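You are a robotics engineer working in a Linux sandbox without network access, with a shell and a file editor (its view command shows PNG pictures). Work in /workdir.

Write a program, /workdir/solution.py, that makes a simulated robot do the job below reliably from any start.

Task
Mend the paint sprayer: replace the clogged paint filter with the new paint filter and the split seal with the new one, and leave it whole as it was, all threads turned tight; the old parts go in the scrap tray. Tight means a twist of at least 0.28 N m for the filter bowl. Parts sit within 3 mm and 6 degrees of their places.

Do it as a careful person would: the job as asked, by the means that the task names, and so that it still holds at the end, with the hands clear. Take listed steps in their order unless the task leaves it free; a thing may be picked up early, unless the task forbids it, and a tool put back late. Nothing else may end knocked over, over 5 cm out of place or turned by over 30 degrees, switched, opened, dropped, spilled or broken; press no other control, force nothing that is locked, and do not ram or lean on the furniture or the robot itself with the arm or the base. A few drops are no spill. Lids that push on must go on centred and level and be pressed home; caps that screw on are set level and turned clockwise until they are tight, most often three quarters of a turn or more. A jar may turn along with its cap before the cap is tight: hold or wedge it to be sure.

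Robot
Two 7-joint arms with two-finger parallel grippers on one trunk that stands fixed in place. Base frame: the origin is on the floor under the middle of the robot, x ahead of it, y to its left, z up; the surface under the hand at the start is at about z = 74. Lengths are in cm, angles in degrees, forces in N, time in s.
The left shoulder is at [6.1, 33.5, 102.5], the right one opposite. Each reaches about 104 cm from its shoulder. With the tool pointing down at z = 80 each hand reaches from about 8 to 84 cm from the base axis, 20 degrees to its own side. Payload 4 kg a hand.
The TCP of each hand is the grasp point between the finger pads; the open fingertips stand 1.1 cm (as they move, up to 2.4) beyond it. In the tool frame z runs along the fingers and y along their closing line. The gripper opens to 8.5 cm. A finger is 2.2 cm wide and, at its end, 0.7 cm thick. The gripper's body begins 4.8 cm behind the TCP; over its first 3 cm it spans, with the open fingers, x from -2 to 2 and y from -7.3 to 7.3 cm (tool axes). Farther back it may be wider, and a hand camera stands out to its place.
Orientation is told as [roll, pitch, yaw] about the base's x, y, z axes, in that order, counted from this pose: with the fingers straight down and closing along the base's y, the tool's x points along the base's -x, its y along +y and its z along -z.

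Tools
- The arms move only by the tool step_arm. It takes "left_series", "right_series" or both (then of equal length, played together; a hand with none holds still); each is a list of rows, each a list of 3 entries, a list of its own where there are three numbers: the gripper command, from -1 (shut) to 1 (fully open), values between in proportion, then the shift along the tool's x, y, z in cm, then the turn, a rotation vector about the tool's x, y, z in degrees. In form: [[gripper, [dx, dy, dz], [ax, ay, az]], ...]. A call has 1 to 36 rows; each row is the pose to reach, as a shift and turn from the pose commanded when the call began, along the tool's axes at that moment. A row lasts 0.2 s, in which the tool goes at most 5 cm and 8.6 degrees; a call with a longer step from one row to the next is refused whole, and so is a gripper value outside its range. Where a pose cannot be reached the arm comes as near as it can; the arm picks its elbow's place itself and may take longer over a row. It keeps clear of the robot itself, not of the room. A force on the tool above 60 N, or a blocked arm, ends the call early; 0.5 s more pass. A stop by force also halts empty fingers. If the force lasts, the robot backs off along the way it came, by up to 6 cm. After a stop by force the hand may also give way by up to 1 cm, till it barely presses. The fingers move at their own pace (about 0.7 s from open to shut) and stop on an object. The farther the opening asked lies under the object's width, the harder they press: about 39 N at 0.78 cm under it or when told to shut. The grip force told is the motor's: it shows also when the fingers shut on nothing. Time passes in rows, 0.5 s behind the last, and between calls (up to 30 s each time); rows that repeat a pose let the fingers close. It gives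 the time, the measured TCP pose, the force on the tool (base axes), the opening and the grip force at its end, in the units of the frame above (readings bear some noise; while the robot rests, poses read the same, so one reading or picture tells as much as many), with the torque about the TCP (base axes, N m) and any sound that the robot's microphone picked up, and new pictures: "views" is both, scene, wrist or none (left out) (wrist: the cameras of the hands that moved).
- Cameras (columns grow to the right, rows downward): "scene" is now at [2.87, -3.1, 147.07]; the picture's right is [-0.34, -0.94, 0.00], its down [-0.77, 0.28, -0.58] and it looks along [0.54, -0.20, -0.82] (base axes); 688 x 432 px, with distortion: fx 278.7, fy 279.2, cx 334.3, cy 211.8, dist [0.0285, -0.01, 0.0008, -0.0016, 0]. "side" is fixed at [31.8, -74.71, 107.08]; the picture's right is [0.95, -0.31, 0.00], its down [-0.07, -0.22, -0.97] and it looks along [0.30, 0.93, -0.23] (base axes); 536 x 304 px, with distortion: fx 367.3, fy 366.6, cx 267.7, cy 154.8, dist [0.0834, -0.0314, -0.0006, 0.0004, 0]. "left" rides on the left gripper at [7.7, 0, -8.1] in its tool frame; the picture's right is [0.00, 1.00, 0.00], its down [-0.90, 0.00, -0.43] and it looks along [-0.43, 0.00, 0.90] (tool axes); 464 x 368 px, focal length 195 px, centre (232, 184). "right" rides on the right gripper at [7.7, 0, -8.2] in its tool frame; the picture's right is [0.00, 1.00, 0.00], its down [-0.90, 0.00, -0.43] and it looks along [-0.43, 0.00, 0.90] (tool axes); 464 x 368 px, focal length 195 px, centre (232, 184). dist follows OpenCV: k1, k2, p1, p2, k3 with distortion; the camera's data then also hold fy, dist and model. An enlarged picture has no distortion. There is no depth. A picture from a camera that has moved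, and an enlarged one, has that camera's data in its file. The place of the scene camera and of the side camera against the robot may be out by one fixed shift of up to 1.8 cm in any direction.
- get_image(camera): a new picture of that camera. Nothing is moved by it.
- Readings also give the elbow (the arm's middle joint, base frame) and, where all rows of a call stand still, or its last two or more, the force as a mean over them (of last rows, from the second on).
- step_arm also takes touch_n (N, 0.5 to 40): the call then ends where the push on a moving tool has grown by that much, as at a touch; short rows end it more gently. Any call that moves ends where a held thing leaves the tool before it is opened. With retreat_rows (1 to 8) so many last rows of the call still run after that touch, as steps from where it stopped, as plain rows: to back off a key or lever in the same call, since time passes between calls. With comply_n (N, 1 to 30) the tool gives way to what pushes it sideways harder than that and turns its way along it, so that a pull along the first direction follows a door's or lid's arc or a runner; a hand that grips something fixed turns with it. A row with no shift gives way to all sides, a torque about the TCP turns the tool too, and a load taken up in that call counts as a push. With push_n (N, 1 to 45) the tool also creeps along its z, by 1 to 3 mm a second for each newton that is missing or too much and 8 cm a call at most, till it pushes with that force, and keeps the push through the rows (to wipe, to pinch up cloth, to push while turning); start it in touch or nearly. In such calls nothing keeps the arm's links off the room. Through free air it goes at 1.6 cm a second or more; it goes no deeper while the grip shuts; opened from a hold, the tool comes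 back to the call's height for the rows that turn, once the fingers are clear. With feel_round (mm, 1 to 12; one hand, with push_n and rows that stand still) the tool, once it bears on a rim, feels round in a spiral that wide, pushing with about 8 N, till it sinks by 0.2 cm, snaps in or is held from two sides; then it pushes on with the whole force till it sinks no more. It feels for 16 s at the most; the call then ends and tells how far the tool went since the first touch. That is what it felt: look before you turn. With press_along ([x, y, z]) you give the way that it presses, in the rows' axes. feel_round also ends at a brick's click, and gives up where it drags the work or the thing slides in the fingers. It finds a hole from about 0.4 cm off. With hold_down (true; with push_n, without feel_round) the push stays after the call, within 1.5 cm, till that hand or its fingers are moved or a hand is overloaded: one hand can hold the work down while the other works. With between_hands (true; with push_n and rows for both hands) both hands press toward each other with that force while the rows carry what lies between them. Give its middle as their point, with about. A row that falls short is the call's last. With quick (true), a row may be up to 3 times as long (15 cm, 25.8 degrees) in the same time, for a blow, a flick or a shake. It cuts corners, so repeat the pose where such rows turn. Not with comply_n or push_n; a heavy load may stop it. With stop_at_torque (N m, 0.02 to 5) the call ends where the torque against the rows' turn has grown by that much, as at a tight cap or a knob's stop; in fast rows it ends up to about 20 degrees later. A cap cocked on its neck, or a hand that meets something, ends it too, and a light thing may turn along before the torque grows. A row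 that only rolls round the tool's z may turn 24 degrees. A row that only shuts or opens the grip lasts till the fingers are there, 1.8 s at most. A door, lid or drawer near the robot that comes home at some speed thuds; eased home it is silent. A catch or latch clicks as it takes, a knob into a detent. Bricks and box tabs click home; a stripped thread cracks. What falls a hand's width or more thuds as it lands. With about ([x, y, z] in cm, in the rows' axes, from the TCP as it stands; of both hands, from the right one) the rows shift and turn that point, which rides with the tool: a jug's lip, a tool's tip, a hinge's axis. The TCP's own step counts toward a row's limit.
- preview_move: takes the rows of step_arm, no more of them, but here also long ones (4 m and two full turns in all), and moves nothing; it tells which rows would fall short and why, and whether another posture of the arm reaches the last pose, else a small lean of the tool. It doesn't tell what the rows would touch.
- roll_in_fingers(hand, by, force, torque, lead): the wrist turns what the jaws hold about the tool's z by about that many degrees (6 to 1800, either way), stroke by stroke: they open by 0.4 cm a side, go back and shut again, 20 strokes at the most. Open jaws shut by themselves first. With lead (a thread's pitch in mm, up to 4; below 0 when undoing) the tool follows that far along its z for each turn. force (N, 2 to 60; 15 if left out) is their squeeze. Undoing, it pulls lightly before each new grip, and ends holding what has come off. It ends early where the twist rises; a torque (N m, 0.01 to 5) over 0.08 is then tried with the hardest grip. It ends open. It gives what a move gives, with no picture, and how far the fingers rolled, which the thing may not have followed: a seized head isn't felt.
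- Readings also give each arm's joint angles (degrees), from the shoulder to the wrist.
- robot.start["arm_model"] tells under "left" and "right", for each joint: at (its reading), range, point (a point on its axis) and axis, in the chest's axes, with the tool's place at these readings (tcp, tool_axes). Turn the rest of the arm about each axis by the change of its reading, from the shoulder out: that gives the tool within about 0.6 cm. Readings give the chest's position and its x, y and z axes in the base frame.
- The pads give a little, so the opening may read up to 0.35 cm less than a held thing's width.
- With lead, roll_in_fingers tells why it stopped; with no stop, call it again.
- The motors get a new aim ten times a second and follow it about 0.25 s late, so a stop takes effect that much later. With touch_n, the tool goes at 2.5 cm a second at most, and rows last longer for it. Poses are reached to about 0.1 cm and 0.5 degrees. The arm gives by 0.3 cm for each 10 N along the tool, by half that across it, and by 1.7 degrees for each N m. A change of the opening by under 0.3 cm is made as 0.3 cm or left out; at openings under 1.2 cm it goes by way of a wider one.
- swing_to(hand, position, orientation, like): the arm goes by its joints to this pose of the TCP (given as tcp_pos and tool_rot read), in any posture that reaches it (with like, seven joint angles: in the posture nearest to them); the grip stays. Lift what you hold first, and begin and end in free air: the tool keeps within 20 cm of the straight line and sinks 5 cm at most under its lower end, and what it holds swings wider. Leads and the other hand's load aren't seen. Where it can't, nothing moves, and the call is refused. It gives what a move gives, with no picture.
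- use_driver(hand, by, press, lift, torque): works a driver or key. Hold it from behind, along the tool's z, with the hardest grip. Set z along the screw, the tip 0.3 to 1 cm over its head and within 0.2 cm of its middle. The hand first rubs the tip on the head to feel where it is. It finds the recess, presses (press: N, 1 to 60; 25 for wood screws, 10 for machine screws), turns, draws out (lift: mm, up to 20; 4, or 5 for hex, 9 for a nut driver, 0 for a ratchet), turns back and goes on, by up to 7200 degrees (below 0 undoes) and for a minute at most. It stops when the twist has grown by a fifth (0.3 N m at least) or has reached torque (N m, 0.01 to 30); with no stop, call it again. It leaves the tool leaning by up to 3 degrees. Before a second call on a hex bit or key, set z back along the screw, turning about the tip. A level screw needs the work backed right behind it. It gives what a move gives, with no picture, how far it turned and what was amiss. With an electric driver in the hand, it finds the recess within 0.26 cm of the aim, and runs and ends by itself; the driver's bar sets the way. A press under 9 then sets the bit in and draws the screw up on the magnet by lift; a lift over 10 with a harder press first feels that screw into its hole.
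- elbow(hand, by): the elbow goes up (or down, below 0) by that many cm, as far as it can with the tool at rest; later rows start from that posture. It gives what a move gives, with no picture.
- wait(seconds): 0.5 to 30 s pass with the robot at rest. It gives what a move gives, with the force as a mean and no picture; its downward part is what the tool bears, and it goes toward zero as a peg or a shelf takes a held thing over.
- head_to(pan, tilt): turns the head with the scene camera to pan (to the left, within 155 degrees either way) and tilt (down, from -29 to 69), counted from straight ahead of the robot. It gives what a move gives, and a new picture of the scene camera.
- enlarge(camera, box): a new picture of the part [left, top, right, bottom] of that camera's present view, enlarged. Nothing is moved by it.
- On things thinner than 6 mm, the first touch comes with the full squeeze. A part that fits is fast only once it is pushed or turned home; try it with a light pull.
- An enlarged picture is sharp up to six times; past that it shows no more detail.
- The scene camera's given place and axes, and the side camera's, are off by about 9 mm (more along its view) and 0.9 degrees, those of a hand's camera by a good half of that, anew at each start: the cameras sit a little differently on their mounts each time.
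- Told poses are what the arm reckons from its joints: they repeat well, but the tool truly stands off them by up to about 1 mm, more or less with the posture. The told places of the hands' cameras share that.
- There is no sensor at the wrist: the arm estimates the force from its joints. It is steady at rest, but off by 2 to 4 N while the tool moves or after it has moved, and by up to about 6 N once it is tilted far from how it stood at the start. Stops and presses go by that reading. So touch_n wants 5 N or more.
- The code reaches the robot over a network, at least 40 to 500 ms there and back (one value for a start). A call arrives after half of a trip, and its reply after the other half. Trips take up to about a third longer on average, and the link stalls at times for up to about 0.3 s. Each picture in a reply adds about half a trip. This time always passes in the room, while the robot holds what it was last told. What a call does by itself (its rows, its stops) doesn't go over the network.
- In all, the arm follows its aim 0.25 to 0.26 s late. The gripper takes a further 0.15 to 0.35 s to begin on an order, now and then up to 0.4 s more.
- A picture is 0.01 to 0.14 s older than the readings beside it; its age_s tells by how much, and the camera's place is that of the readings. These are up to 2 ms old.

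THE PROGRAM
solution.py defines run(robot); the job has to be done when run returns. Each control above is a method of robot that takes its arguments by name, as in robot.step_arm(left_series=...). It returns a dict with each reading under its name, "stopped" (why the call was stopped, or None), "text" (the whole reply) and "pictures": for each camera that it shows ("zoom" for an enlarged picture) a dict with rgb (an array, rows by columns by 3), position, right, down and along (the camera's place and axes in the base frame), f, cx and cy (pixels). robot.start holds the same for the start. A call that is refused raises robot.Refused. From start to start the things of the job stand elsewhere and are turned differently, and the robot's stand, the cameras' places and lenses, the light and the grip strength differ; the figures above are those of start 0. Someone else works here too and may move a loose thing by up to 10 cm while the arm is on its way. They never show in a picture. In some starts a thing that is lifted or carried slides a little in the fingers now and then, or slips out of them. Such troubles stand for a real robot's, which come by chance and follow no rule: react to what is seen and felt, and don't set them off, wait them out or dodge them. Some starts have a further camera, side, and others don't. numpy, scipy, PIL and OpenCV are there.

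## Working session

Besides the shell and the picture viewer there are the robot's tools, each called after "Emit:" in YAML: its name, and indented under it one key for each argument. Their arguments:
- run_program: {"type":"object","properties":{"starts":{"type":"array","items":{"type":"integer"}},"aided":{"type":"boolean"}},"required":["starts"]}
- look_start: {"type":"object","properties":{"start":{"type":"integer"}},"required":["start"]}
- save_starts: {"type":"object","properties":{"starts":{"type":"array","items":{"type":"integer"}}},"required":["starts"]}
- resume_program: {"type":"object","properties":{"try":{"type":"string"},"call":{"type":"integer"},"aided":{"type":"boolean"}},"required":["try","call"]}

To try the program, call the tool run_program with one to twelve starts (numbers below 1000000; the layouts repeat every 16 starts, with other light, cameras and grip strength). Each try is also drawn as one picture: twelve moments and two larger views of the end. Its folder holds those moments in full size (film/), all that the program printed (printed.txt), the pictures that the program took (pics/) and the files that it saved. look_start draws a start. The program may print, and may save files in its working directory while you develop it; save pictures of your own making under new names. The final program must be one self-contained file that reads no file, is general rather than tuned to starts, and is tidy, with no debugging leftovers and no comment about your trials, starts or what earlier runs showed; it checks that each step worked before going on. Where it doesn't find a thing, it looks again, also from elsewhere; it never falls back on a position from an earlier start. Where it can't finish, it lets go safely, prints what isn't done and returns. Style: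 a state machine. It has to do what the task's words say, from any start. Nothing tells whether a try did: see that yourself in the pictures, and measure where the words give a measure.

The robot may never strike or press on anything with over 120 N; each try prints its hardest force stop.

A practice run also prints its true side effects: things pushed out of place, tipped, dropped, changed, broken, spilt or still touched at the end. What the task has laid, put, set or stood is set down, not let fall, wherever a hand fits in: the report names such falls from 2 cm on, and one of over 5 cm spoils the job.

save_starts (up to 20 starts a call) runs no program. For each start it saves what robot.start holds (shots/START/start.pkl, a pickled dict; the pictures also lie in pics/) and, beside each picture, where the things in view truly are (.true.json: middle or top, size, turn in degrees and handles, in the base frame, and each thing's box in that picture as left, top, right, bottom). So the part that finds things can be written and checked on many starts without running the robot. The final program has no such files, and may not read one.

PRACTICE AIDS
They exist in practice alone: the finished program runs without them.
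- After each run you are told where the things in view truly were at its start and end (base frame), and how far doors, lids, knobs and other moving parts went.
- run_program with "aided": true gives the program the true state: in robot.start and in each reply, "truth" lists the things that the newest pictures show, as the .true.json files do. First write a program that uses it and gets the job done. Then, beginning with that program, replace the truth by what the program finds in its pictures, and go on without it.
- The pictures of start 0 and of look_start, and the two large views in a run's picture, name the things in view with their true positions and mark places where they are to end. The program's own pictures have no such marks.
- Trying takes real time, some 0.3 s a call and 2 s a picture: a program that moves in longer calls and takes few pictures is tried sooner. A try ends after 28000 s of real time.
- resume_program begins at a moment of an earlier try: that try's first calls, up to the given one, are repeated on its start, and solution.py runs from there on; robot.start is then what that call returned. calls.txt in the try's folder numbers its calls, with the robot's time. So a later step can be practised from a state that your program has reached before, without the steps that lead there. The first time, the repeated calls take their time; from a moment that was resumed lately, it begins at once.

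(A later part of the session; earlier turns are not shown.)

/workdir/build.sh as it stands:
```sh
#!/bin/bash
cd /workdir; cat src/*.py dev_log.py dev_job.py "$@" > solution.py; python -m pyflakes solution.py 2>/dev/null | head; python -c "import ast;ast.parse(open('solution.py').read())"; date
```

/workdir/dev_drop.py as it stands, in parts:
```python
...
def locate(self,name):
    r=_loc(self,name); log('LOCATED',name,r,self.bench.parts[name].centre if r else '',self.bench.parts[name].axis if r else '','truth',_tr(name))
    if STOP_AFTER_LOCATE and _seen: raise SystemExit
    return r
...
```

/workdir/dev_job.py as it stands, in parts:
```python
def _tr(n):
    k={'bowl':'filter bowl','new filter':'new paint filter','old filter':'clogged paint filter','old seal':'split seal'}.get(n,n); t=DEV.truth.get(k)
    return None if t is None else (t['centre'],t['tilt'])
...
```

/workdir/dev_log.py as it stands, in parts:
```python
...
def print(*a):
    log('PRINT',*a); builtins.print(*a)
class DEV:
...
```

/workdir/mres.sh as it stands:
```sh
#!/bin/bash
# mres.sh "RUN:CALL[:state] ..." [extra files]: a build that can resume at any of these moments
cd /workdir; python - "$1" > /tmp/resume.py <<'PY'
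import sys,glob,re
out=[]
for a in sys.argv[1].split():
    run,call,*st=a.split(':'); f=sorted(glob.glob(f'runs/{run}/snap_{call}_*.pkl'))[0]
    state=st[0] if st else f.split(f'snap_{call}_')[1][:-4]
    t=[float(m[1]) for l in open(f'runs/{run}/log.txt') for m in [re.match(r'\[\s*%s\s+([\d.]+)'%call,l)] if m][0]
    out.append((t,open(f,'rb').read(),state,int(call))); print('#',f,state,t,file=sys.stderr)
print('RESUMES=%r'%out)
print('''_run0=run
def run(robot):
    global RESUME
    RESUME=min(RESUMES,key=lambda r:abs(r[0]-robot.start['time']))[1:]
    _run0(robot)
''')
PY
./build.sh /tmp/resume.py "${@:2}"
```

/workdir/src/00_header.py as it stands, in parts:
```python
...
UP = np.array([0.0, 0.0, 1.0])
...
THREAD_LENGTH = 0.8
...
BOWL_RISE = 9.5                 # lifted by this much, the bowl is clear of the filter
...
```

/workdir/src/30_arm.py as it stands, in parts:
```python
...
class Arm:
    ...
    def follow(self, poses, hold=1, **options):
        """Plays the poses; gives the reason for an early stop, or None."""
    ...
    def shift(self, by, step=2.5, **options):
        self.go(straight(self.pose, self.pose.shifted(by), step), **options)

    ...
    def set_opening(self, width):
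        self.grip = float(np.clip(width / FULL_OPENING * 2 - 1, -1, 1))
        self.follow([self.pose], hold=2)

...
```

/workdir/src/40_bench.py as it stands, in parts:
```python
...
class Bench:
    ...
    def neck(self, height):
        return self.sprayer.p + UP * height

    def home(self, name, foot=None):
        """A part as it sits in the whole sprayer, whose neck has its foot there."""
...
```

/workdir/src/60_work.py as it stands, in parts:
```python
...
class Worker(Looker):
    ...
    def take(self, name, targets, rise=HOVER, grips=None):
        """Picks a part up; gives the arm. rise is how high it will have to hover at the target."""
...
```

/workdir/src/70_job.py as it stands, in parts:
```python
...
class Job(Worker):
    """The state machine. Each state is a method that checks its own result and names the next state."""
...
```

Emit:
run_program:
  starts: [0,1,2,3,4,6,7,8,9,11]
  aided: true

```text
start 0: the program ran to its end; ended at 317 s after 85 calls; force stops 0; side effects: none; picture: runs/050_start0/film.png
truly, at the start (base frame, cm): new seal middle [66.5, -7.5, 76.6], turned 180.0 degrees; new paint filter middle [60.7, -2.3, 77.6], turned 95.0 degrees; filter bowl middle [59.0, 5.0, 84.6], turned -90.0 degrees; scrap tray top [50.8, -17.5, 74.4], turned -93.0 degrees; scrap tray middle [50.8, -17.5, 75.5], turned -93.0 degrees; tub of joint compound middle [52.0, -57.0, 93.5], turned -76.0 degrees
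truly, at the end (base frame, cm): new seal middle [66.5, -7.5, 76.6], turned 180.0 degrees; new paint filter middle [60.7, -2.3, 77.6], turned 95.0 degrees; filter bowl middle [75.1, 8.2, 76.6], turned -71.0 degrees; clogged paint filter middle [59.0, 5.0, 84.4], turned -90.0 degrees; split seal middle [59.0, 5.0, 81.0], turned -90.0 degrees; scrap tray top [50.8, -17.5, 74.4], turned -93.0 degrees; tub of joint compound middle [52.0, -57.0, 93.5], turned -76.0 degrees; leaflet middle [95.4, 0.2, 87.3], turned -90.0 degrees; door sample middle [70.0, 39.5, 74.9], turned -4.0 degrees; cup of water middle [51.0, -77.0, 93.5], turned -86.0 degrees; countertop sample middle [55.0, 39.5, 74.9], turned 3.0 degrees; scrap tray middle [50.8, -17.5, 75.5], turned -93.0 degrees
truly, parts that move: brown mailer right front ear turns from 90 (shut) to 0 (open) degrees: -0 at the start, -0 to -0 on the way, -0 at the end; brown mailer right inner wall turns from 90 (shut) to 0 (open) degrees: 0 at the start, 0 to 0 on the way, 0 at the end; brown mailer right wall top turns from 90 (shut) to 0 (open) degrees: 0 at the start, 0 to 0 on the way, 0 at the end; brown mailer right outer wall turns from 90 (shut) to 0 (open) degrees: 0 at the start, 0 to 0 on the way, 0 at the end; brown mailer front wall turns from 90 (shut) to 0 (open) degrees: 0 at the start, 0 to 0 on the way, 0 at the end; brown mailer right back ear turns from 90 (shut) to 0 (open) degrees: 0 at the start, 0 to 0 on the way, 0 at the end
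take_off_bowl: dev drop

start 1: the program ran to its end; ended at 332 s after 94 calls; force stops 0; side effects: sprayer old filter on the floor; picture: runs/050_start1/film.png
truly, at the start (base frame, cm): new seal middle [66.5, -7.5, 76.6], turned 180.0 degrees; new paint filter middle [65.7, 1.5, 77.6], turned -12.0 degrees; filter bowl middle [59.0, 5.0, 84.6], turned -90.0 degrees; scrap tray top [51.6, -6.8, 74.4], turned -175.0 degrees; scrap tray middle [51.6, -6.8, 75.5], turned -175.0 degrees; countertop sample middle [55.0, 39.5, 74.9], turned 3.0 degrees
truly, at the end (base frame, cm): new seal middle [66.4, -7.5, 76.6], turned -164.0 degrees; new paint filter middle [62.1, -2.4, 75.2], turned -67.0 degrees; filter bowl middle [87.0, -0.8, 76.6], turned 12.0 degrees; clogged paint filter middle [28.9, 7.4, 1.2], turned -179.0 degrees; split seal middle [59.1, 5.0, 81.0], turned -89.0 degrees; scrap tray top [51.6, -6.9, 74.4], turned -175.0 degrees; tub of joint compound middle [52.0, -57.0, 93.5], turned -76.0 degrees; leaflet middle [98.8, 4.2, 87.3], turned -84.0 degrees; scrap tray middle [51.6, -6.9, 75.5], turned -175.0 degrees; cup of water middle [51.0, -77.0, 93.5], turned -86.0 degrees; compound mixer paddle middle [75.7, -62.0, 126.9], turned to -0.0 degrees (shut 0.0, open 360.0); door sample middle [70.0, 39.5, 74.9], turned -4.0 degrees
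truly, parts that move: compound mixer paddle turns from 0 (shut) to 360 (open) degrees: -0 at the start, -0 to -0 on the way, -0 at the end; brown mailer right front ear turns from 90 (shut) to 0 (open) degrees: -0 at the start, -0 to -0 on the way, -0 at the end; brown mailer right inner wall turns from 90 (shut) to 0 (open) degrees: 0 at the start, 0 to 0 on the way, 0 at the end; brown mailer right wall top turns from 90 (shut) to 0 (open) degrees: 0 at the start, 0 to 0 on the way, 0 at the end; brown mailer right outer wall turns from 90 (shut) to 0 (open) degrees: 0 at the start, 0 to 0 on the way, 0 at the end; brown mailer front wall turns from 90 (shut) to 0 (open) degrees: 0 at the start, 0 to 0 on the way, 0 at the end; brown mailer right back ear turns from 90 (shut) to 0 (open) degrees: 0 at the start, 0 to 0 on the way, 0 at the end
take_off_bowl: dev drop

start 2: the program ran to its end; ended at 285 s after 79 calls; force stops 0; side effects: none; picture: runs/050_start2/film.png
truly, at the start (base frame, cm): new seal middle [66.5, -2.5, 76.6], turned 180.0 degrees; new paint filter middle [75.7, -11.0, 77.6], turned -57.0 degrees; filter bowl middle [59.0, 10.0, 84.6], turned -90.0 degrees; scrap tray top [71.1, 11.4, 74.4], turned 90.0 degrees
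truly, at the end (base frame, cm): new seal middle [66.5, -2.5, 76.6], turned 180.0 degrees; new paint filter middle [75.7, -11.0, 77.6], turned -57.0 degrees; filter bowl middle [62.2, 38.8, 76.6], turned 110.0 degrees; clogged paint filter middle [59.0, 10.0, 84.4], turned -90.0 degrees; split seal middle [59.0, 10.0, 81.0], turned -90.0 degrees; scrap tray top [71.1, 11.4, 74.4], turned 90.0 degrees; tub of joint compound middle [52.0, -52.0, 93.5], turned -76.0 degrees; countertop sample middle [55.0, 44.5, 74.9], turned 3.0 degrees; door sample middle [70.2, 44.9, 74.9], turned -8.0 degrees; scrap tray middle [71.1, 11.4, 75.5], turned 90.0 degrees; cup of water middle [51.0, -72.0, 93.5], turned -86.0 degrees; brown mailer right inner wall middle [59.0, 54.8, 74.1], turned to 0.0 degrees (shut 90.0, open 0.0); compound mixer paddle middle [75.7, -57.0, 126.9], turned to -0.0 degrees (shut 0.0, open 360.0); brown mailer right wall top middle [59.0, 58.3, 74.1], turned to 0.0 degrees (shut 90.0, open 0.0); brown mailer right outer wall middle [59.0, 61.9, 74.1], turned to 0.0 degrees (shut 90.0, open 0.0); brown mailer right back ear middle [68.3, 62.7, 74.1], turned to 0.0 degrees (shut 90.0, open 0.0)
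truly, parts that move: compound mixer paddle turns from 0 (shut) to 360 (open) degrees: -0 at the start, -0 to -0 on the way, -0 at the end; brown mailer right front ear turns from 90 (shut) to 0 (open) degrees: -0 at the start, -0 to -0 on the way, -0 at the end; brown mailer right inner wall turns from 90 (shut) to 0 (open) degrees: 0 at the start, 0 to 0 on the way, 0 at the end; brown mailer right wall top turns from 90 (shut) to 0 (open) degrees: 0 at the start, 0 to 0 on the way, 0 at the end; brown mailer right outer wall turns from 90 (shut) to 0 (open) degrees: 0 at the start, 0 to 0 on the way, 0 at the end; brown mailer right back ear turns from 90 (shut) to 0 (open) degrees: 0 at the start, 0 to 0 on the way, 0 at the end; brown mailer right lid wing turns from 90 (shut) to 0 (open) degrees: 0 at the start, 0 to 0 on the way, 0 at the end
take_off_bowl: dev drop

start 3: the program ran to its end; ended at 302 s after 81 calls; force stops 0; side effects: none; picture: runs/050_start3/film.png
truly, at the start (base frame, cm): new seal middle [66.5, -12.5, 76.6], turned 180.0 degrees; new paint filter middle [75.6, -0.6, 77.6], turned 28.0 degrees; filter bowl middle [59.0, 0.0, 84.6], turned -90.0 degrees; scrap tray top [61.3, -25.3, 74.4], turned -122.0 degrees; scrap tray middle [61.3, -25.3, 75.5], turned -122.0 degrees; countertop sample middle [55.0, 34.5, 74.9], turned 3.0 degrees
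truly, at the end (base frame, cm): new seal middle [66.5, -12.5, 76.6], turned 180.0 degrees; new paint filter middle [68.7, -32.7, 75.2], turned 48.0 degrees; filter bowl middle [74.6, -7.2, 76.6], turned 82.0 degrees; clogged paint filter middle [59.0, 0.0, 84.4], turned -90.0 degrees; split seal middle [59.0, 0.0, 81.0], turned -90.0 degrees; scrap tray top [61.3, -25.3, 74.4], turned -122.0 degrees; scrap tray middle [61.3, -25.3, 75.5], turned -122.0 degrees; leaflet middle [94.9, -6.5, 87.3], turned -72.0 degrees; brown mailer right front ear middle [49.8, 52.7, 74.1], turned to -0.0 degrees (shut 90.0, open 0.0); countertop sample middle [55.0, 34.5, 74.9], turned 3.0 degrees; brown mailer right inner wall middle [59.0, 44.8, 74.1], turned to 0.0 degrees (shut 90.0, open 0.0); brown mailer right wall top middle [59.0, 48.3, 74.1], turned to 0.0 degrees (shut 90.0, open 0.0); brown mailer right outer wall middle [59.0, 51.9, 74.1], turned to 0.0 degrees (shut 90.0, open 0.0); brown mailer front wall middle [49.7, 65.0, 74.1], turned to 0.0 degrees (shut 90.0, open 0.0); brown mailer middle [59.0, 65.0, 74.1], turned -90.0 degrees
truly, parts that move: brown mailer right front ear turns from 90 (shut) to 0 (open) degrees: -0 at the start, -0 to -0 on the way, -0 at the end; brown mailer right inner wall turns from 90 (shut) to 0 (open) degrees: 0 at the start, 0 to 0 on the way, 0 at the end; brown mailer right wall top turns from 90 (shut) to 0 (open) degrees: 0 at the start, 0 to 0 on the way, 0 at the end; brown mailer right outer wall turns from 90 (shut) to 0 (open) degrees: 0 at the start, 0 to 0 on the way, 0 at the end; brown mailer front wall turns from 90 (shut) to 0 (open) degrees: 0 at the start, 0 to 0 on the way, 0 at the end
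take_off_bowl: dev drop

start 4: the program ran to its end; ended at 295 s after 83 calls; force stops 0; side effects: none; picture: runs/050_start4/film.png
truly, at the start (base frame, cm): new seal middle [66.5, -7.5, 76.6], turned 180.0 degrees; new paint filter middle [72.0, 1.2, 75.2], turned 1.0 degrees; filter bowl middle [59.0, 5.0, 84.6], turned -90.0 degrees; scrap tray top [52.1, -17.2, 74.4], turned -82.0 degrees; scrap tray middle [52.1, -17.2, 75.5], turned -82.0 degrees; tub of joint compound middle [52.0, -57.0, 93.5], turned -76.0 degrees
truly, at the end (base frame, cm): new seal middle [66.5, -7.5, 76.6], turned 180.0 degrees; new paint filter middle [72.0, 1.2, 75.2], turned 1.0 degrees; filter bowl middle [70.2, 8.0, 76.6], turned -90.0 degrees; clogged paint filter middle [59.0, 5.0, 84.4], turned -90.0 degrees; split seal middle [59.0, 5.0, 81.0], turned -90.0 degrees; scrap tray top [52.1, -17.2, 74.4], turned -82.0 degrees; tub of joint compound middle [52.0, -57.0, 93.5], turned -76.0 degrees; countertop sample middle [55.0, 39.5, 74.9], turned 3.0 degrees; cup of water middle [51.0, -77.0, 93.5], turned -86.0 degrees; door sample middle [70.0, 39.5, 74.9], turned -4.0 degrees; leaflet middle [89.0, -0.7, 87.3], turned -93.0 degrees; scrap tray middle [52.1, -17.2, 75.5], turned -82.0 degrees; brown mailer right inner wall middle [59.0, 49.8, 74.1], turned to 0.0 degrees (shut 90.0, open 0.0)
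truly, parts that move: brown mailer right front ear turns from 90 (shut) to 0 (open) degrees: -0 at the start, -0 to -0 on the way, -0 at the end; brown mailer right inner wall turns from 90 (shut) to 0 (open) degrees: 0 at the start, 0 to 0 on the way, 0 at the end; brown mailer right wall top turns from 90 (shut) to 0 (open) degrees: 0 at the start, 0 to 0 on the way, 0 at the end; brown mailer right outer wall turns from 90 (shut) to 0 (open) degrees: 0 at the start, 0 to 0 on the way, 0 at the end; brown mailer front wall turns from 90 (shut) to 0 (open) degrees: 0 at the start, 0 to 0 on the way, 0 at the end
take_off_bowl: dev drop

start 6: the program ran to its end; ended at 284 s after 77 calls; force stops 0; side effects: none; picture: runs/050_start6/film.png
truly, at the start (base frame, cm): new seal middle [66.5, -7.5, 76.6], turned 180.0 degrees; new paint filter middle [80.3, -13.0, 77.6], turned -85.0 degrees; filter bowl middle [59.0, 5.0, 84.6], turned -90.0 degrees; scrap tray top [52.3, -10.0, 74.4], turned -84.0 degrees; scrap tray middle [52.3, -10.0, 75.5], turned -84.0 degrees; tub of joint compound middle [52.0, -57.0, 93.5], turned -76.0 degrees
truly, at the end (base frame, cm): new seal middle [66.5, -7.5, 76.6], turned 180.0 degrees; new paint filter middle [80.3, -13.0, 77.6], turned -85.0 degrees; filter bowl middle [78.6, 2.2, 76.6], turned 161.0 degrees; clogged paint filter middle [59.0, 5.0, 84.4], turned -90.0 degrees; split seal middle [59.0, 5.0, 81.0], turned -90.0 degrees; scrap tray top [52.3, -10.0, 74.4], turned -84.0 degrees; tub of joint compound middle [52.0, -57.0, 93.5], turned -76.0 degrees; scrap tray middle [52.3, -10.0, 75.5], turned -84.0 degrees; leaflet middle [96.2, -6.6, 87.3], turned -94.0 degrees; cup of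 water middle [51.0, -77.0, 93.5], turned -86.0 degrees; door sample middle [70.0, 39.5, 74.9], turned -4.0 degrees; countertop sample middle [55.0, 39.5, 74.9], turned 3.0 degrees
truly, parts that move: brown mailer right front ear turns from 90 (shut) to 0 (open) degrees: -0 at the start, -0 to -0 on the way, -0 at the end; brown mailer right inner wall turns from 90 (shut) to 0 (open) degrees: 0 at the start, 0 to 0 on the way, 0 at the end; brown mailer right wall top turns from 90 (shut) to 0 (open) degrees: 0 at the start, 0 to 0 on the way, 0 at the end; brown mailer right outer wall turns from 90 (shut) to 0 (open) degrees: 0 at the start, 0 to 0 on the way, 0 at the end; brown mailer front wall turns from 90 (shut) to 0 (open) degrees: 0 at the start, 0 to 0 on the way, 0 at the end; brown mailer right back ear turns from 90 (shut) to 0 (open) degrees: 0 at the start, 0 to 0 on the way, 0 at the end
take_off_bowl: dev drop

start 7: the program ran to its end; ended at 299 s after 83 calls; force stops 0; side effects: none; picture: runs/050_start7/film.png
truly, at the start (base frame, cm): new seal middle [66.5, 12.5, 76.6], turned 180.0 degrees; new paint filter middle [56.6, 32.3, 78.4], turned -32.0 degrees; filter bowl middle [59.0, 25.0, 84.6], turned -90.0 degrees; scrap tray top [53.7, 9.0, 74.4], turned -122.0 degrees; scrap tray middle [53.7, 9.0, 75.5], turned -122.0 degrees; tub of joint compound middle [52.0, -37.0, 93.5], turned -76.0 degrees; countertop sample middle [55.0, 59.5, 74.9], turned 3.0 degrees
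truly, at the end (base frame, cm): new seal middle [66.5, 12.5, 76.6], turned 180.0 degrees; new paint filter middle [56.6, 32.3, 78.4], turned -32.0 degrees; filter bowl middle [81.1, 14.4, 76.6], turned -130.0 degrees; clogged paint filter middle [44.8, 31.5, 75.2], turned -119.0 degrees; split seal middle [59.0, 24.9, 81.0], turned -90.0 degrees; scrap tray top [53.7, 9.0, 74.4], turned -122.0 degrees; tub of joint compound middle [52.0, -37.0, 93.5], turned -76.0 degrees; cup of water middle [51.0, -57.0, 93.5], turned -86.0 degrees; scrap tray middle [53.7, 9.0, 75.5], turned -122.0 degrees; leaflet middle [99.6, 19.3, 87.3], turned -84.0 degrees
take_off_bowl: dev drop

start 8: the program ran to its end; ended at 281 s after 78 calls; force stops 0; side effects: none; picture: runs/050_start8/film.png
truly, at the start (base frame, cm): new seal middle [66.5, -7.5, 76.6], turned 180.0 degrees; new paint filter middle [75.9, -10.2, 78.8], turned -151.0 degrees; filter bowl middle [59.0, 5.0, 84.6], turned -90.0 degrees; scrap tray top [53.9, -11.3, 74.4], turned -109.0 degrees; scrap tray middle [53.9, -11.3, 75.5], turned -109.0 degrees; tub of joint compound middle [52.0, -57.0, 93.5], turned -76.0 degrees
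truly, at the end (base frame, cm): new seal middle [66.5, -7.7, 76.6], turned 171.0 degrees; new paint filter middle [75.9, -10.2, 78.8], turned -151.0 degrees; filter bowl middle [68.5, -0.1, 76.6], turned 94.0 degrees; clogged paint filter middle [59.0, 5.0, 84.4], turned -90.0 degrees; split seal middle [59.0, 5.0, 81.0], turned -90.0 degrees; scrap tray top [53.9, -11.3, 74.4], turned -109.0 degrees; tub of joint compound middle [52.0, -57.0, 93.5], turned -76.0 degrees; scrap tray middle [53.9, -11.3, 75.5], turned -109.0 degrees; cup of water middle [51.0, -77.0, 93.5], turned -86.0 degrees; compound mixer paddle middle [75.7, -62.0, 126.9], turned to -0.0 degrees (shut 0.0, open 360.0); countertop sample middle [55.0, 39.5, 74.9], turned 3.0 degrees; door sample middle [70.0, 39.5, 74.9], turned -4.0 degrees; leaflet middle [96.4, -6.0, 87.3], turned -102.0 degrees
truly, parts that move: compound mixer paddle turns from 0 (shut) to 360 (open) degrees: -0 at the start, -0 to -0 on the way, -0 at the end; brown mailer right front ear turns from 90 (shut) to 0 (open) degrees: -0 at the start, -0 to -0 on the way, -0 at the end; brown mailer right inner wall turns from 90 (shut) to 0 (open) degrees: 0 at the start, 0 to 0 on the way, 0 at the end; brown mailer right wall top turns from 90 (shut) to 0 (open) degrees: 0 at the start, 0 to 0 on the way, 0 at the end; brown mailer right outer wall turns from 90 (shut) to 0 (open) degrees: 0 at the start, 0 to 0 on the way, 0 at the end; brown mailer front wall turns from 90 (shut) to 0 (open) degrees: 0 at the start, 0 to 0 on the way, 0 at the end
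take_off_bowl: dev drop

start 9: the program ran to its end; ended at 405 s after 135 calls; force stops 0; side effects: none; picture: runs/050_start9/film.png
truly, at the start (base frame, cm): new seal middle [66.5, -7.5, 76.6], turned 180.0 degrees; new paint filter middle [77.9, -10.7, 77.6], turned 134.0 degrees; filter bowl middle [59.0, 5.0, 84.6], turned -90.0 degrees; scrap tray top [50.5, -16.2, 74.4], turned -90.0 degrees; scrap tray middle [50.5, -16.2, 75.5], turned -90.0 degrees; tub of joint compound middle [52.0, -57.0, 93.5], turned -76.0 degrees
truly, at the end (base frame, cm): new seal middle [66.5, -7.5, 76.6], turned 180.0 degrees; new paint filter middle [77.9, -10.7, 77.6], turned 134.0 degrees; filter bowl middle [61.5, 16.1, 91.9], turned -49.0 degrees; clogged paint filter middle [59.0, 5.0, 84.4], turned -91.0 degrees; split seal middle [59.0, 5.0, 81.0], turned -86.0 degrees; scrap tray top [50.5, -16.2, 74.4], turned -90.0 degrees; tub of joint compound middle [52.0, -57.0, 93.5], turned -76.0 degrees; countertop sample middle [55.0, 39.5, 74.9], turned 3.0 degrees; door sample middle [70.0, 39.5, 74.9], turned -4.0 degrees; brown mailer right inner wall middle [59.0, 49.8, 74.1], turned to 0.0 degrees (shut 90.0, open 0.0); brown mailer right wall top middle [59.0, 53.3, 74.1], turned to 0.0 degrees (shut 90.0, open 0.0); brown mailer right outer wall middle [59.0, 56.9, 74.1], turned to 0.0 degrees (shut 90.0, open 0.0); brown mailer right back ear middle [68.3, 57.7, 74.1], turned to 0.0 degrees (shut 90.0, open 0.0); brown mailer right front ear middle [49.8, 57.7, 74.1], turned to -0.0 degrees (shut 90.0, open 0.0); brown mailer right lid wing middle [77.7, 58.8, 74.1], turned to 0.0 degrees (shut 90.0, open 0.0); cup of water middle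 [51.0, -77.0, 93.5], turned -86.0 degrees
truly, parts that move: compound mixer paddle turns from 0 (shut) to 360 (open) degrees: -0 at the start, -0 to -0 on the way, -0 at the end; brown mailer right front ear turns from 90 (shut) to 0 (open) degrees: -0 at the start, -0 to -0 on the way, -0 at the end; brown mailer right inner wall turns from 90 (shut) to 0 (open) degrees: 0 at the start, 0 to 0 on the way, 0 at the end; brown mailer right wall top turns from 90 (shut) to 0 (open) degrees: 0 at the start, 0 to 0 on the way, 0 at the end; brown mailer right outer wall turns from 90 (shut) to 0 (open) degrees: 0 at the start, 0 to 0 on the way, 0 at the end; brown mailer front wall turns from 90 (shut) to 0 (open) degrees: 0 at the start, 0 to 0 on the way, 0 at the end; brown mailer right back ear turns from 90 (shut) to 0 (open) degrees: 0 at the start, 0 to 0 on the way, 0 at the end; brown mailer right lid wing turns from 90 (shut) to 0 (open) degrees: 0 at the start, 0 to 0 on the way, 0 at the end
take_off_bowl: the left hand was stopped: stopped in row 6 (left hand): the held thing left the tool; the commanded pose is now the measured one
take_off_bowl: dev drop

start 11: the program ran to its end; ended at 281 s after 80 calls; force stops 0; side effects: none; picture: runs/050_start11/film.png
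truly, at the start (base frame, cm): new seal middle [66.5, -2.5, 76.6], turned 180.0 degrees; new paint filter middle [70.9, 2.5, 77.6], turned -135.0 degrees; filter bowl middle [59.0, 10.0, 84.6], turned -90.0 degrees; scrap tray top [54.3, -2.3, 74.4], turned -112.0 degrees; scrap tray middle [54.3, -2.3, 75.5], turned -112.0 degrees; tub of joint compound middle [52.0, -52.0, 93.5], turned -76.0 degrees
truly, at the end (base frame, cm): new seal middle [66.5, -2.6, 76.6], turned 179.0 degrees; new paint filter middle [70.9, 2.5, 77.6], turned -135.0 degrees; filter bowl middle [65.0, 7.8, 76.6], turned -12.0 degrees; clogged paint filter middle [59.0, 10.0, 84.4], turned -90.0 degrees; split seal middle [59.0, 9.9, 81.0], turned -90.0 degrees; scrap tray top [51.6, -2.1, 74.4], turned -102.0 degrees; tub of joint compound middle [52.0, -52.0, 93.5], turned -76.0 degrees; leaflet middle [90.2, 8.8, 87.3], turned -83.0 degrees; door sample middle [70.0, 44.5, 74.9], turned -4.0 degrees; cup of water middle [51.0, -72.0, 93.5], turned -86.0 degrees; countertop sample middle [55.0, 44.5, 74.9], turned 3.0 degrees; scrap tray middle [51.6, -2.1, 75.5], turned -102.0 degrees; compound mixer paddle middle [75.7, -57.0, 126.9], turned to -0.0 degrees (shut 0.0, open 360.0); brown mailer right inner wall middle [59.0, 54.8, 74.1], turned to 0.0 degrees (shut 90.0, open 0.0); brown mailer right wall top middle [59.0, 58.3, 74.1], turned to 0.0 degrees (shut 90.0, open 0.0)
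truly, parts that move: compound mixer paddle turns from 0 (shut) to 360 (open) degrees: -0 at the start, -0 to -0 on the way, -0 at the end; brown mailer right front ear turns from 90 (shut) to 0 (open) degrees: -0 at the start, -0 to -0 on the way, -0 at the end; brown mailer right inner wall turns from 90 (shut) to 0 (open) degrees: 0 at the start, 0 to 0 on the way, 0 at the end; brown mailer right wall top turns from 90 (shut) to 0 (open) degrees: 0 at the start, 0 to 0 on the way, 0 at the end; brown mailer right outer wall turns from 90 (shut) to 0 (open) degrees: 0 at the start, 0 to 0 on the way, 0 at the end
take_off_bowl: dev drop
```

```bash
cd /workdir && for s in 0 1 2 3 4 6 7 8 9 11; do echo == $s $(grep -h -E 'DROPPED|LOCATED bowl' runs/050_start$s/log.txt | cut -c20-170); done; grep -n "left the tool" -B8 -A16 runs/050_start9/log.txt | cut -c1-200 | head -50; sed -n 196,203p runs/048_start3/calls.txt | cut -c1-400
```

```text
== 0 DROPPED bowl 0.7 [67.66 5.83 90.3 ] LOCATED bowl True [75.11 8.26 76.49] [0.95 0.32 0. ] truth ([75.1, 8.2, 76.6], 91)
== 1 DROPPED bowl 0.16 [60.46 5.68 95.92] LOCATED bowl True [86.99 -0.86 76.49] [-0.21 0.98 0. ] truth ([87.0, -0.8, 76.6], 91)
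== 2 DROPPED bowl 0.93 [69.3 35.18 86.28] LOCATED bowl True [62.11 38.83 76.49] [-0.95 -0.33 0. ] truth ([62.2, 38.8, 76.6], 92)
== 3 DROPPED bowl 0.62 [65.4 -3.87 93.5 ] LOCATED bowl True [74.46 -7.36 76.49] [ 0.99 -0.14 0. ] truth ([74.6, -7.2, 76.6], 91)
== 4 DROPPED bowl 0.51 [64.93 7.2 95.9 ] LOCATED bowl True [70.15 8. 76.49] [ 1. -0.02 0. ] truth ([70.2, 8.0, 76.6], 91)
== 6 DROPPED bowl 0.95 [68. 2.73 85.5 ] LOCATED bowl True [78.6 2.08 76.49] [0.37 0.93 0. ] truth ([78.6, 2.2, 76.6], 91)
== 7 DROPPED bowl 0.21 [62. 25.76 95.93] LOCATED bowl True [81.12 14.5 76.49] [-0.77 0.64 0. ] truth ([81.1, 14.4, 76.6], 91)
== 8 DROPPED bowl 0.72 [67.67 6.64 91.1 ] LOCATED bowl True [68.58 -0.02 76.49] [-1. -0.07 0. ] truth ([68.5, -0.1, 76.6], 91)
== 9 LOCATED bowl True [58.83 4.97 85.27] [0. 0. 1.] truth ([59.0, 5.0, 85.4], 0) DROPPED bowl 0.34 [61.61 17.09 95.91] LOCATED bowl False truth ([61.5, 16.1, 91.9], 0)
== 11 DROPPED bowl 0.94 [68.32 12.29 86.3 ] LOCATED bowl True [65.1 7.9 76.49] [-0.27 -0.96 0. ] truth ([65.0, 7.8, 76.6], 91)
12-[ 52   95.1   6.4] LOCATED new filter True [ 77.86 -10.78  77.6 ] [0. 0. 1.] truth ([77.9, -10.7, 77.6], 0)
13-[ 52   95.1   6.4] STATE decide
14-[ 52   95.1   6.4] STATE take_off_bowl
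15-[ 55  102.7   6.8] places [(3.5, [74.0, 4.0]), (4.2, [63.0, 30.0]), (4.2, [71.0, 3.0]), (4.2, [78.0, 5.0]), (4.4, [72.0, 30.0]), (4.6, [75.0, 30.0]), (4.9, [67.0, 30.0]), (6.0, [68.0, 0.0]), (6.2, 
16-[ 55  102.7   7.7] GRIP bowl left slant 0 centre [0.   0.   4.83] at [58.9   5.   89.43] lean [0. 0.] hd 60 posture [11.  69.8 85.  10.4] risk 0.0 part [58.9  5.  84.6] truth ([59.0, 5.0, 84.6], 0)
17-[ 58  109.0   7.8] see bowl [58.91  5.01 84.62] [ 0. -0.  1.] 0.8 1 truth ([59.0, 5.0, 84.6], 0)
18-[ 64  181.2   7.8] roll_in_fingers {'hand': 'left', 'by': -1480.0, 'force': 30, 'lead': -2} -> ['fingers rolled: -820.0', 'strokes: 5']
19-[ 65  255.0   7.8] roll_in_fingers {'hand': 'left', 'by': -660.0, 'force': 30, 'lead': -2} -> ['fingers rolled: -660.0', 'strokes: 5']
20:[ 69  263.7   7.9] step_arm {'views': 'none'} -> ['stopped in row 6 (left hand): the held thing left the tool; the commanded pose is now the measured one']
21:[ 69  263.7   7.9] PRINT take_off_bowl: the left hand was stopped: stopped in row 6 (left hand): the held thing left the tool; the commanded pose is now the measured one
22-[ 69  263.7   7.9] STATE recover
23-[ 74  275.4   7.9] STATE decide
24-[ 74  275.4   7.9] STATE find_part
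25-[ 76  279.1  10.6] see bowl [59.01  5.06 85.36] [-0.02 -0.01  1.  ] 0.78 2 truth ([59.0, 5.0, 85.4], 0)
26-[ 78  284.1  14.3] see bowl [58.83  4.97 85.27] [0. 0. 1.] 0.8 3 truth ([59.0, 5.0, 85.4], 0)
27-[ 78  284.1  14.3] LOCATED bowl True [58.83  4.97 85.27] [0. 0. 1.] truth ([59.0, 5.0, 85.4], 0)
28-[ 78  284.1  14.3] STATE decide
29-[ 78  284.1  14.3] STATE look_over
30-[ 81  294.0  14.6] STATE decide
31-[ 81  294.0  14.6] STATE find_part
32-[ 83  297.6  15.0] see new filter [ 77.8  -10.77  78.26] [-0. -0.  1.] 1.0 1 truth ([77.9, -10.7, 77.6], 0)
33-[ 85  300.5  16.0] see new filter [ 77.84 -10.78  77.65] [ 0.01 -0.01  1.  ] 0.97 3 truth ([77.9, -10.7, 77.6], 0)
34-[ 85  300.5  16.0] LOCATED new filter True [ 77.86 -10.8   77.6 ] [0. 0. 1.] truth ([77.9, -10.7, 77.6], 0)
35-[ 85  300.5  16.0] STATE decide
36-[ 85  300.5  16.0] STATE take_off_bowl
37-[ 88  308.1  16.4] places [(3.6, [74.0, 4.0]), (4.1, [65.0, 30.0]), (4.1, [71.0, 3.0]), (4.2, [78.0, 5.0]), (4.5, [74.0, 30.0]), (4.8, [68.0, 31.0]), (5.2, [78.0, 30.0]), (5.5, [61.0, 30.0]), (6.0,
196 486.4 s step_arm
197 488.8 s step_arm
198 490.7 s step_arm
199 492.0 s step_arm
200 493.8 s step_arm
201 494.9 s step_arm
202 496.5 s step_arm
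203 500.6 s step_arm
```

```bash
cd /workdir && grep -n "STATE put_on_bowl" runs/048_start0/log.txt runs/048_start8/log.txt && cat > /tmp/x.py <<'E'
def put_on_bowl(self):
    for h,wide in ((4.5,0.6),(4.5,3),(7,0.6),(7,3),(10,0.6),(10,3),(14,0.6),(14,3)):
        arm=self.take('bowl',[(0,self.bench.home('bowl',self.bench.neck(THREAD_LENGTH)))],BOWL_RISE)
        arm.shift(UP*(h-4.5+0.01),1.0); arm.follow([arm.pose],hold=4)
        arm.load=None; arm.set_opening(4.98+wide); arm.follow([arm.pose],hold=10)
        self.robot.get_image(camera='scene'); t=_tr('bowl'); print('drop',h,wide,t,DEV.truth['filter bowl'].keys() if h==4.5 and wide<1 else '')
        self.bench.missing['bowl']=[np.array(t[0])]; self.bench.parts.pop('bowl',None)
        if t[1]>10 or not self.locate('bowl'): break
    return 'end'
Job.put_on_bowl=put_on_bowl
E
./mres.sh "048_start0:$(grep 'STATE put_on_bowl' runs/048_start0/log.txt | sed 's/\[ *\([0-9]*\).*/\1/') 048_start8:$(grep 'STATE put_on_bowl' runs/048_start8/log.txt | sed 's/\[ *\([0-9]*\).*/\1/')" /tmp/x.py
```

```text
runs/048_start0/log.txt:63:[173  485.8  18.3] STATE put_on_bowl
runs/048_start8/log.txt:63:[189  451.2  18.0] STATE put_on_bowl
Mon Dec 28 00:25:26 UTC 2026# runs/048_start0/snap_173_put_on_bowl.pkl put_on_bowl 485.8
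# runs/048_start8/snap_189_put_on_bowl.pkl put_on_bowl 451.2
```

Emit:
resume_program:
  try: "048_start0"
  call: 173
  aided: true

```text
start 0: the program ran to its end; ended at 606 s after 61 calls; force stops 0; side effects: none; picture: runs/051_start0/film.png
truly, at the start (base frame, cm): new seal middle [66.5, -7.5, 76.6], turned 180.0 degrees; new paint filter middle [60.7, -2.3, 77.6], turned 95.0 degrees; filter bowl middle [59.0, 5.0, 84.6], turned -90.0 degrees; scrap tray top [50.8, -17.5, 74.4], turned -93.0 degrees; scrap tray middle [50.8, -17.5, 75.5], turned -93.0 degrees; tub of joint compound middle [52.0, -57.0, 93.5], turned -76.0 degrees
truly, at the end (base frame, cm): new seal middle [58.9, 4.9, 81.0], turned -144.0 degrees; new paint filter middle [59.0, 5.0, 84.4], turned 111.0 degrees; filter bowl middle [67.3, 8.5, 77.0], turned 50.0 degrees; clogged paint filter middle [51.8, -19.1, 75.6], turned -4.0 degrees; split seal middle [47.7, -17.2, 74.6], turned -60.0 degrees; scrap tray top [50.8, -17.5, 74.4], turned -93.0 degrees; tub of joint compound middle [52.0, -57.0, 93.5], turned -76.0 degrees; leaflet middle [95.4, 0.2, 87.3], turned -90.0 degrees; scrap tray middle [50.8, -17.5, 75.5], turned -93.0 degrees; cup of water middle [51.0, -77.0, 93.5], turned -86.0 degrees; door sample middle [70.0, 39.5, 74.9], turned -4.0 degrees; countertop sample middle [55.0, 39.5, 74.9], turned 3.0 degrees
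truly, parts that move: brown mailer right front ear turns from 90 (shut) to 0 (open) degrees: -0 at the start, -0 to -0 on the way, -0 at the end; brown mailer right inner wall turns from 90 (shut) to 0 (open) degrees: 0 at the start, 0 to 0 on the way, 0 at the end; brown mailer right wall top turns from 90 (shut) to 0 (open) degrees: 0 at the start, 0 to 0 on the way, 0 at the end; brown mailer right outer wall turns from 90 (shut) to 0 (open) degrees: 0 at the start, 0 to 0 on the way, 0 at the end; brown mailer front wall turns from 90 (shut) to 0 (open) degrees: 0 at the start, 0 to 0 on the way, 0 at the end
drop 4.5 0.6 ([69.5, 5.1, 79.4], 0) dict_keys(['name', 'centre', 'size', 'yaw', 'tilt', 'foot_top_z'])
drop 4.5 3 ([69.7, 5.1, 79.4], 0) 
drop 7 0.6 ([67.3, 8.5, 77.0], 86) 
Not done: the bowl is not on; the bowl is not tight.
```

Emit:
resume_program:
  try: "048_start8"
  call: 189
  aided: true

```text
start 8: the program ran to its end; ended at 547 s after 56 calls; force stops 0; side effects: none; picture: runs/052_start8/film.png
truly, at the start (base frame, cm): new seal middle [66.5, -7.5, 76.6], turned 180.0 degrees; new paint filter middle [75.9, -10.2, 78.8], turned -151.0 degrees; filter bowl middle [59.0, 5.0, 84.6], turned -90.0 degrees; scrap tray top [53.9, -11.3, 74.4], turned -109.0 degrees; scrap tray middle [53.9, -11.3, 75.5], turned -109.0 degrees; tub of joint compound middle [52.0, -57.0, 93.5], turned -76.0 degrees
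truly, at the end (base frame, cm): new seal middle [59.0, 4.9, 81.0], turned -166.0 degrees; new paint filter middle [59.0, 4.9, 84.4], turned -136.0 degrees; filter bowl middle [68.6, 9.6, 80.0], turned -72.0 degrees; clogged paint filter middle [52.3, -12.4, 75.6], turned -19.0 degrees; split seal middle [56.6, -12.3, 74.6], turned -75.0 degrees; scrap tray top [53.9, -11.3, 74.4], turned -109.0 degrees; tub of joint compound middle [52.0, -57.0, 93.5], turned -76.0 degrees; scrap tray middle [53.9, -11.3, 75.5], turned -109.0 degrees; leaflet middle [96.4, -6.0, 87.3], turned -102.0 degrees; cup of water middle [51.0, -77.0, 93.5], turned -86.0 degrees; door sample middle [70.0, 39.5, 74.9], turned -4.0 degrees; countertop sample middle [55.0, 39.5, 74.9], turned 3.0 degrees; compound mixer paddle middle [75.7, -62.0, 126.9], turned to -0.0 degrees (shut 0.0, open 360.0)
truly, parts that move: compound mixer paddle turns from 0 (shut) to 360 (open) degrees: -0 at the start, -0 to -0 on the way, -0 at the end; brown mailer right front ear turns from 90 (shut) to 0 (open) degrees: -0 at the start, -0 to -0 on the way, -0 at the end; brown mailer right inner wall turns from 90 (shut) to 0 (open) degrees: 0 at the start, 0 to 0 on the way, 0 at the end; brown mailer right wall top turns from 90 (shut) to 0 (open) degrees: 0 at the start, 0 to 0 on the way, 0 at the end; brown mailer right outer wall turns from 90 (shut) to 0 (open) degrees: 0 at the start, 0 to 0 on the way, 0 at the end; brown mailer front wall turns from 90 (shut) to 0 (open) degrees: 0 at the start, 0 to 0 on the way, 0 at the end
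drop 4.5 0.6 ([68.4, 6.3, 79.4], 0) dict_keys(['name', 'centre', 'size', 'yaw', 'tilt', 'foot_top_z'])
drop 4.5 3 ([68.4, 6.3, 79.4], 0) 
drop 7 0.6 ([68.6, 9.6, 80.0], 32) 
Not done: the bowl is not on; the bowl is not tight.
```

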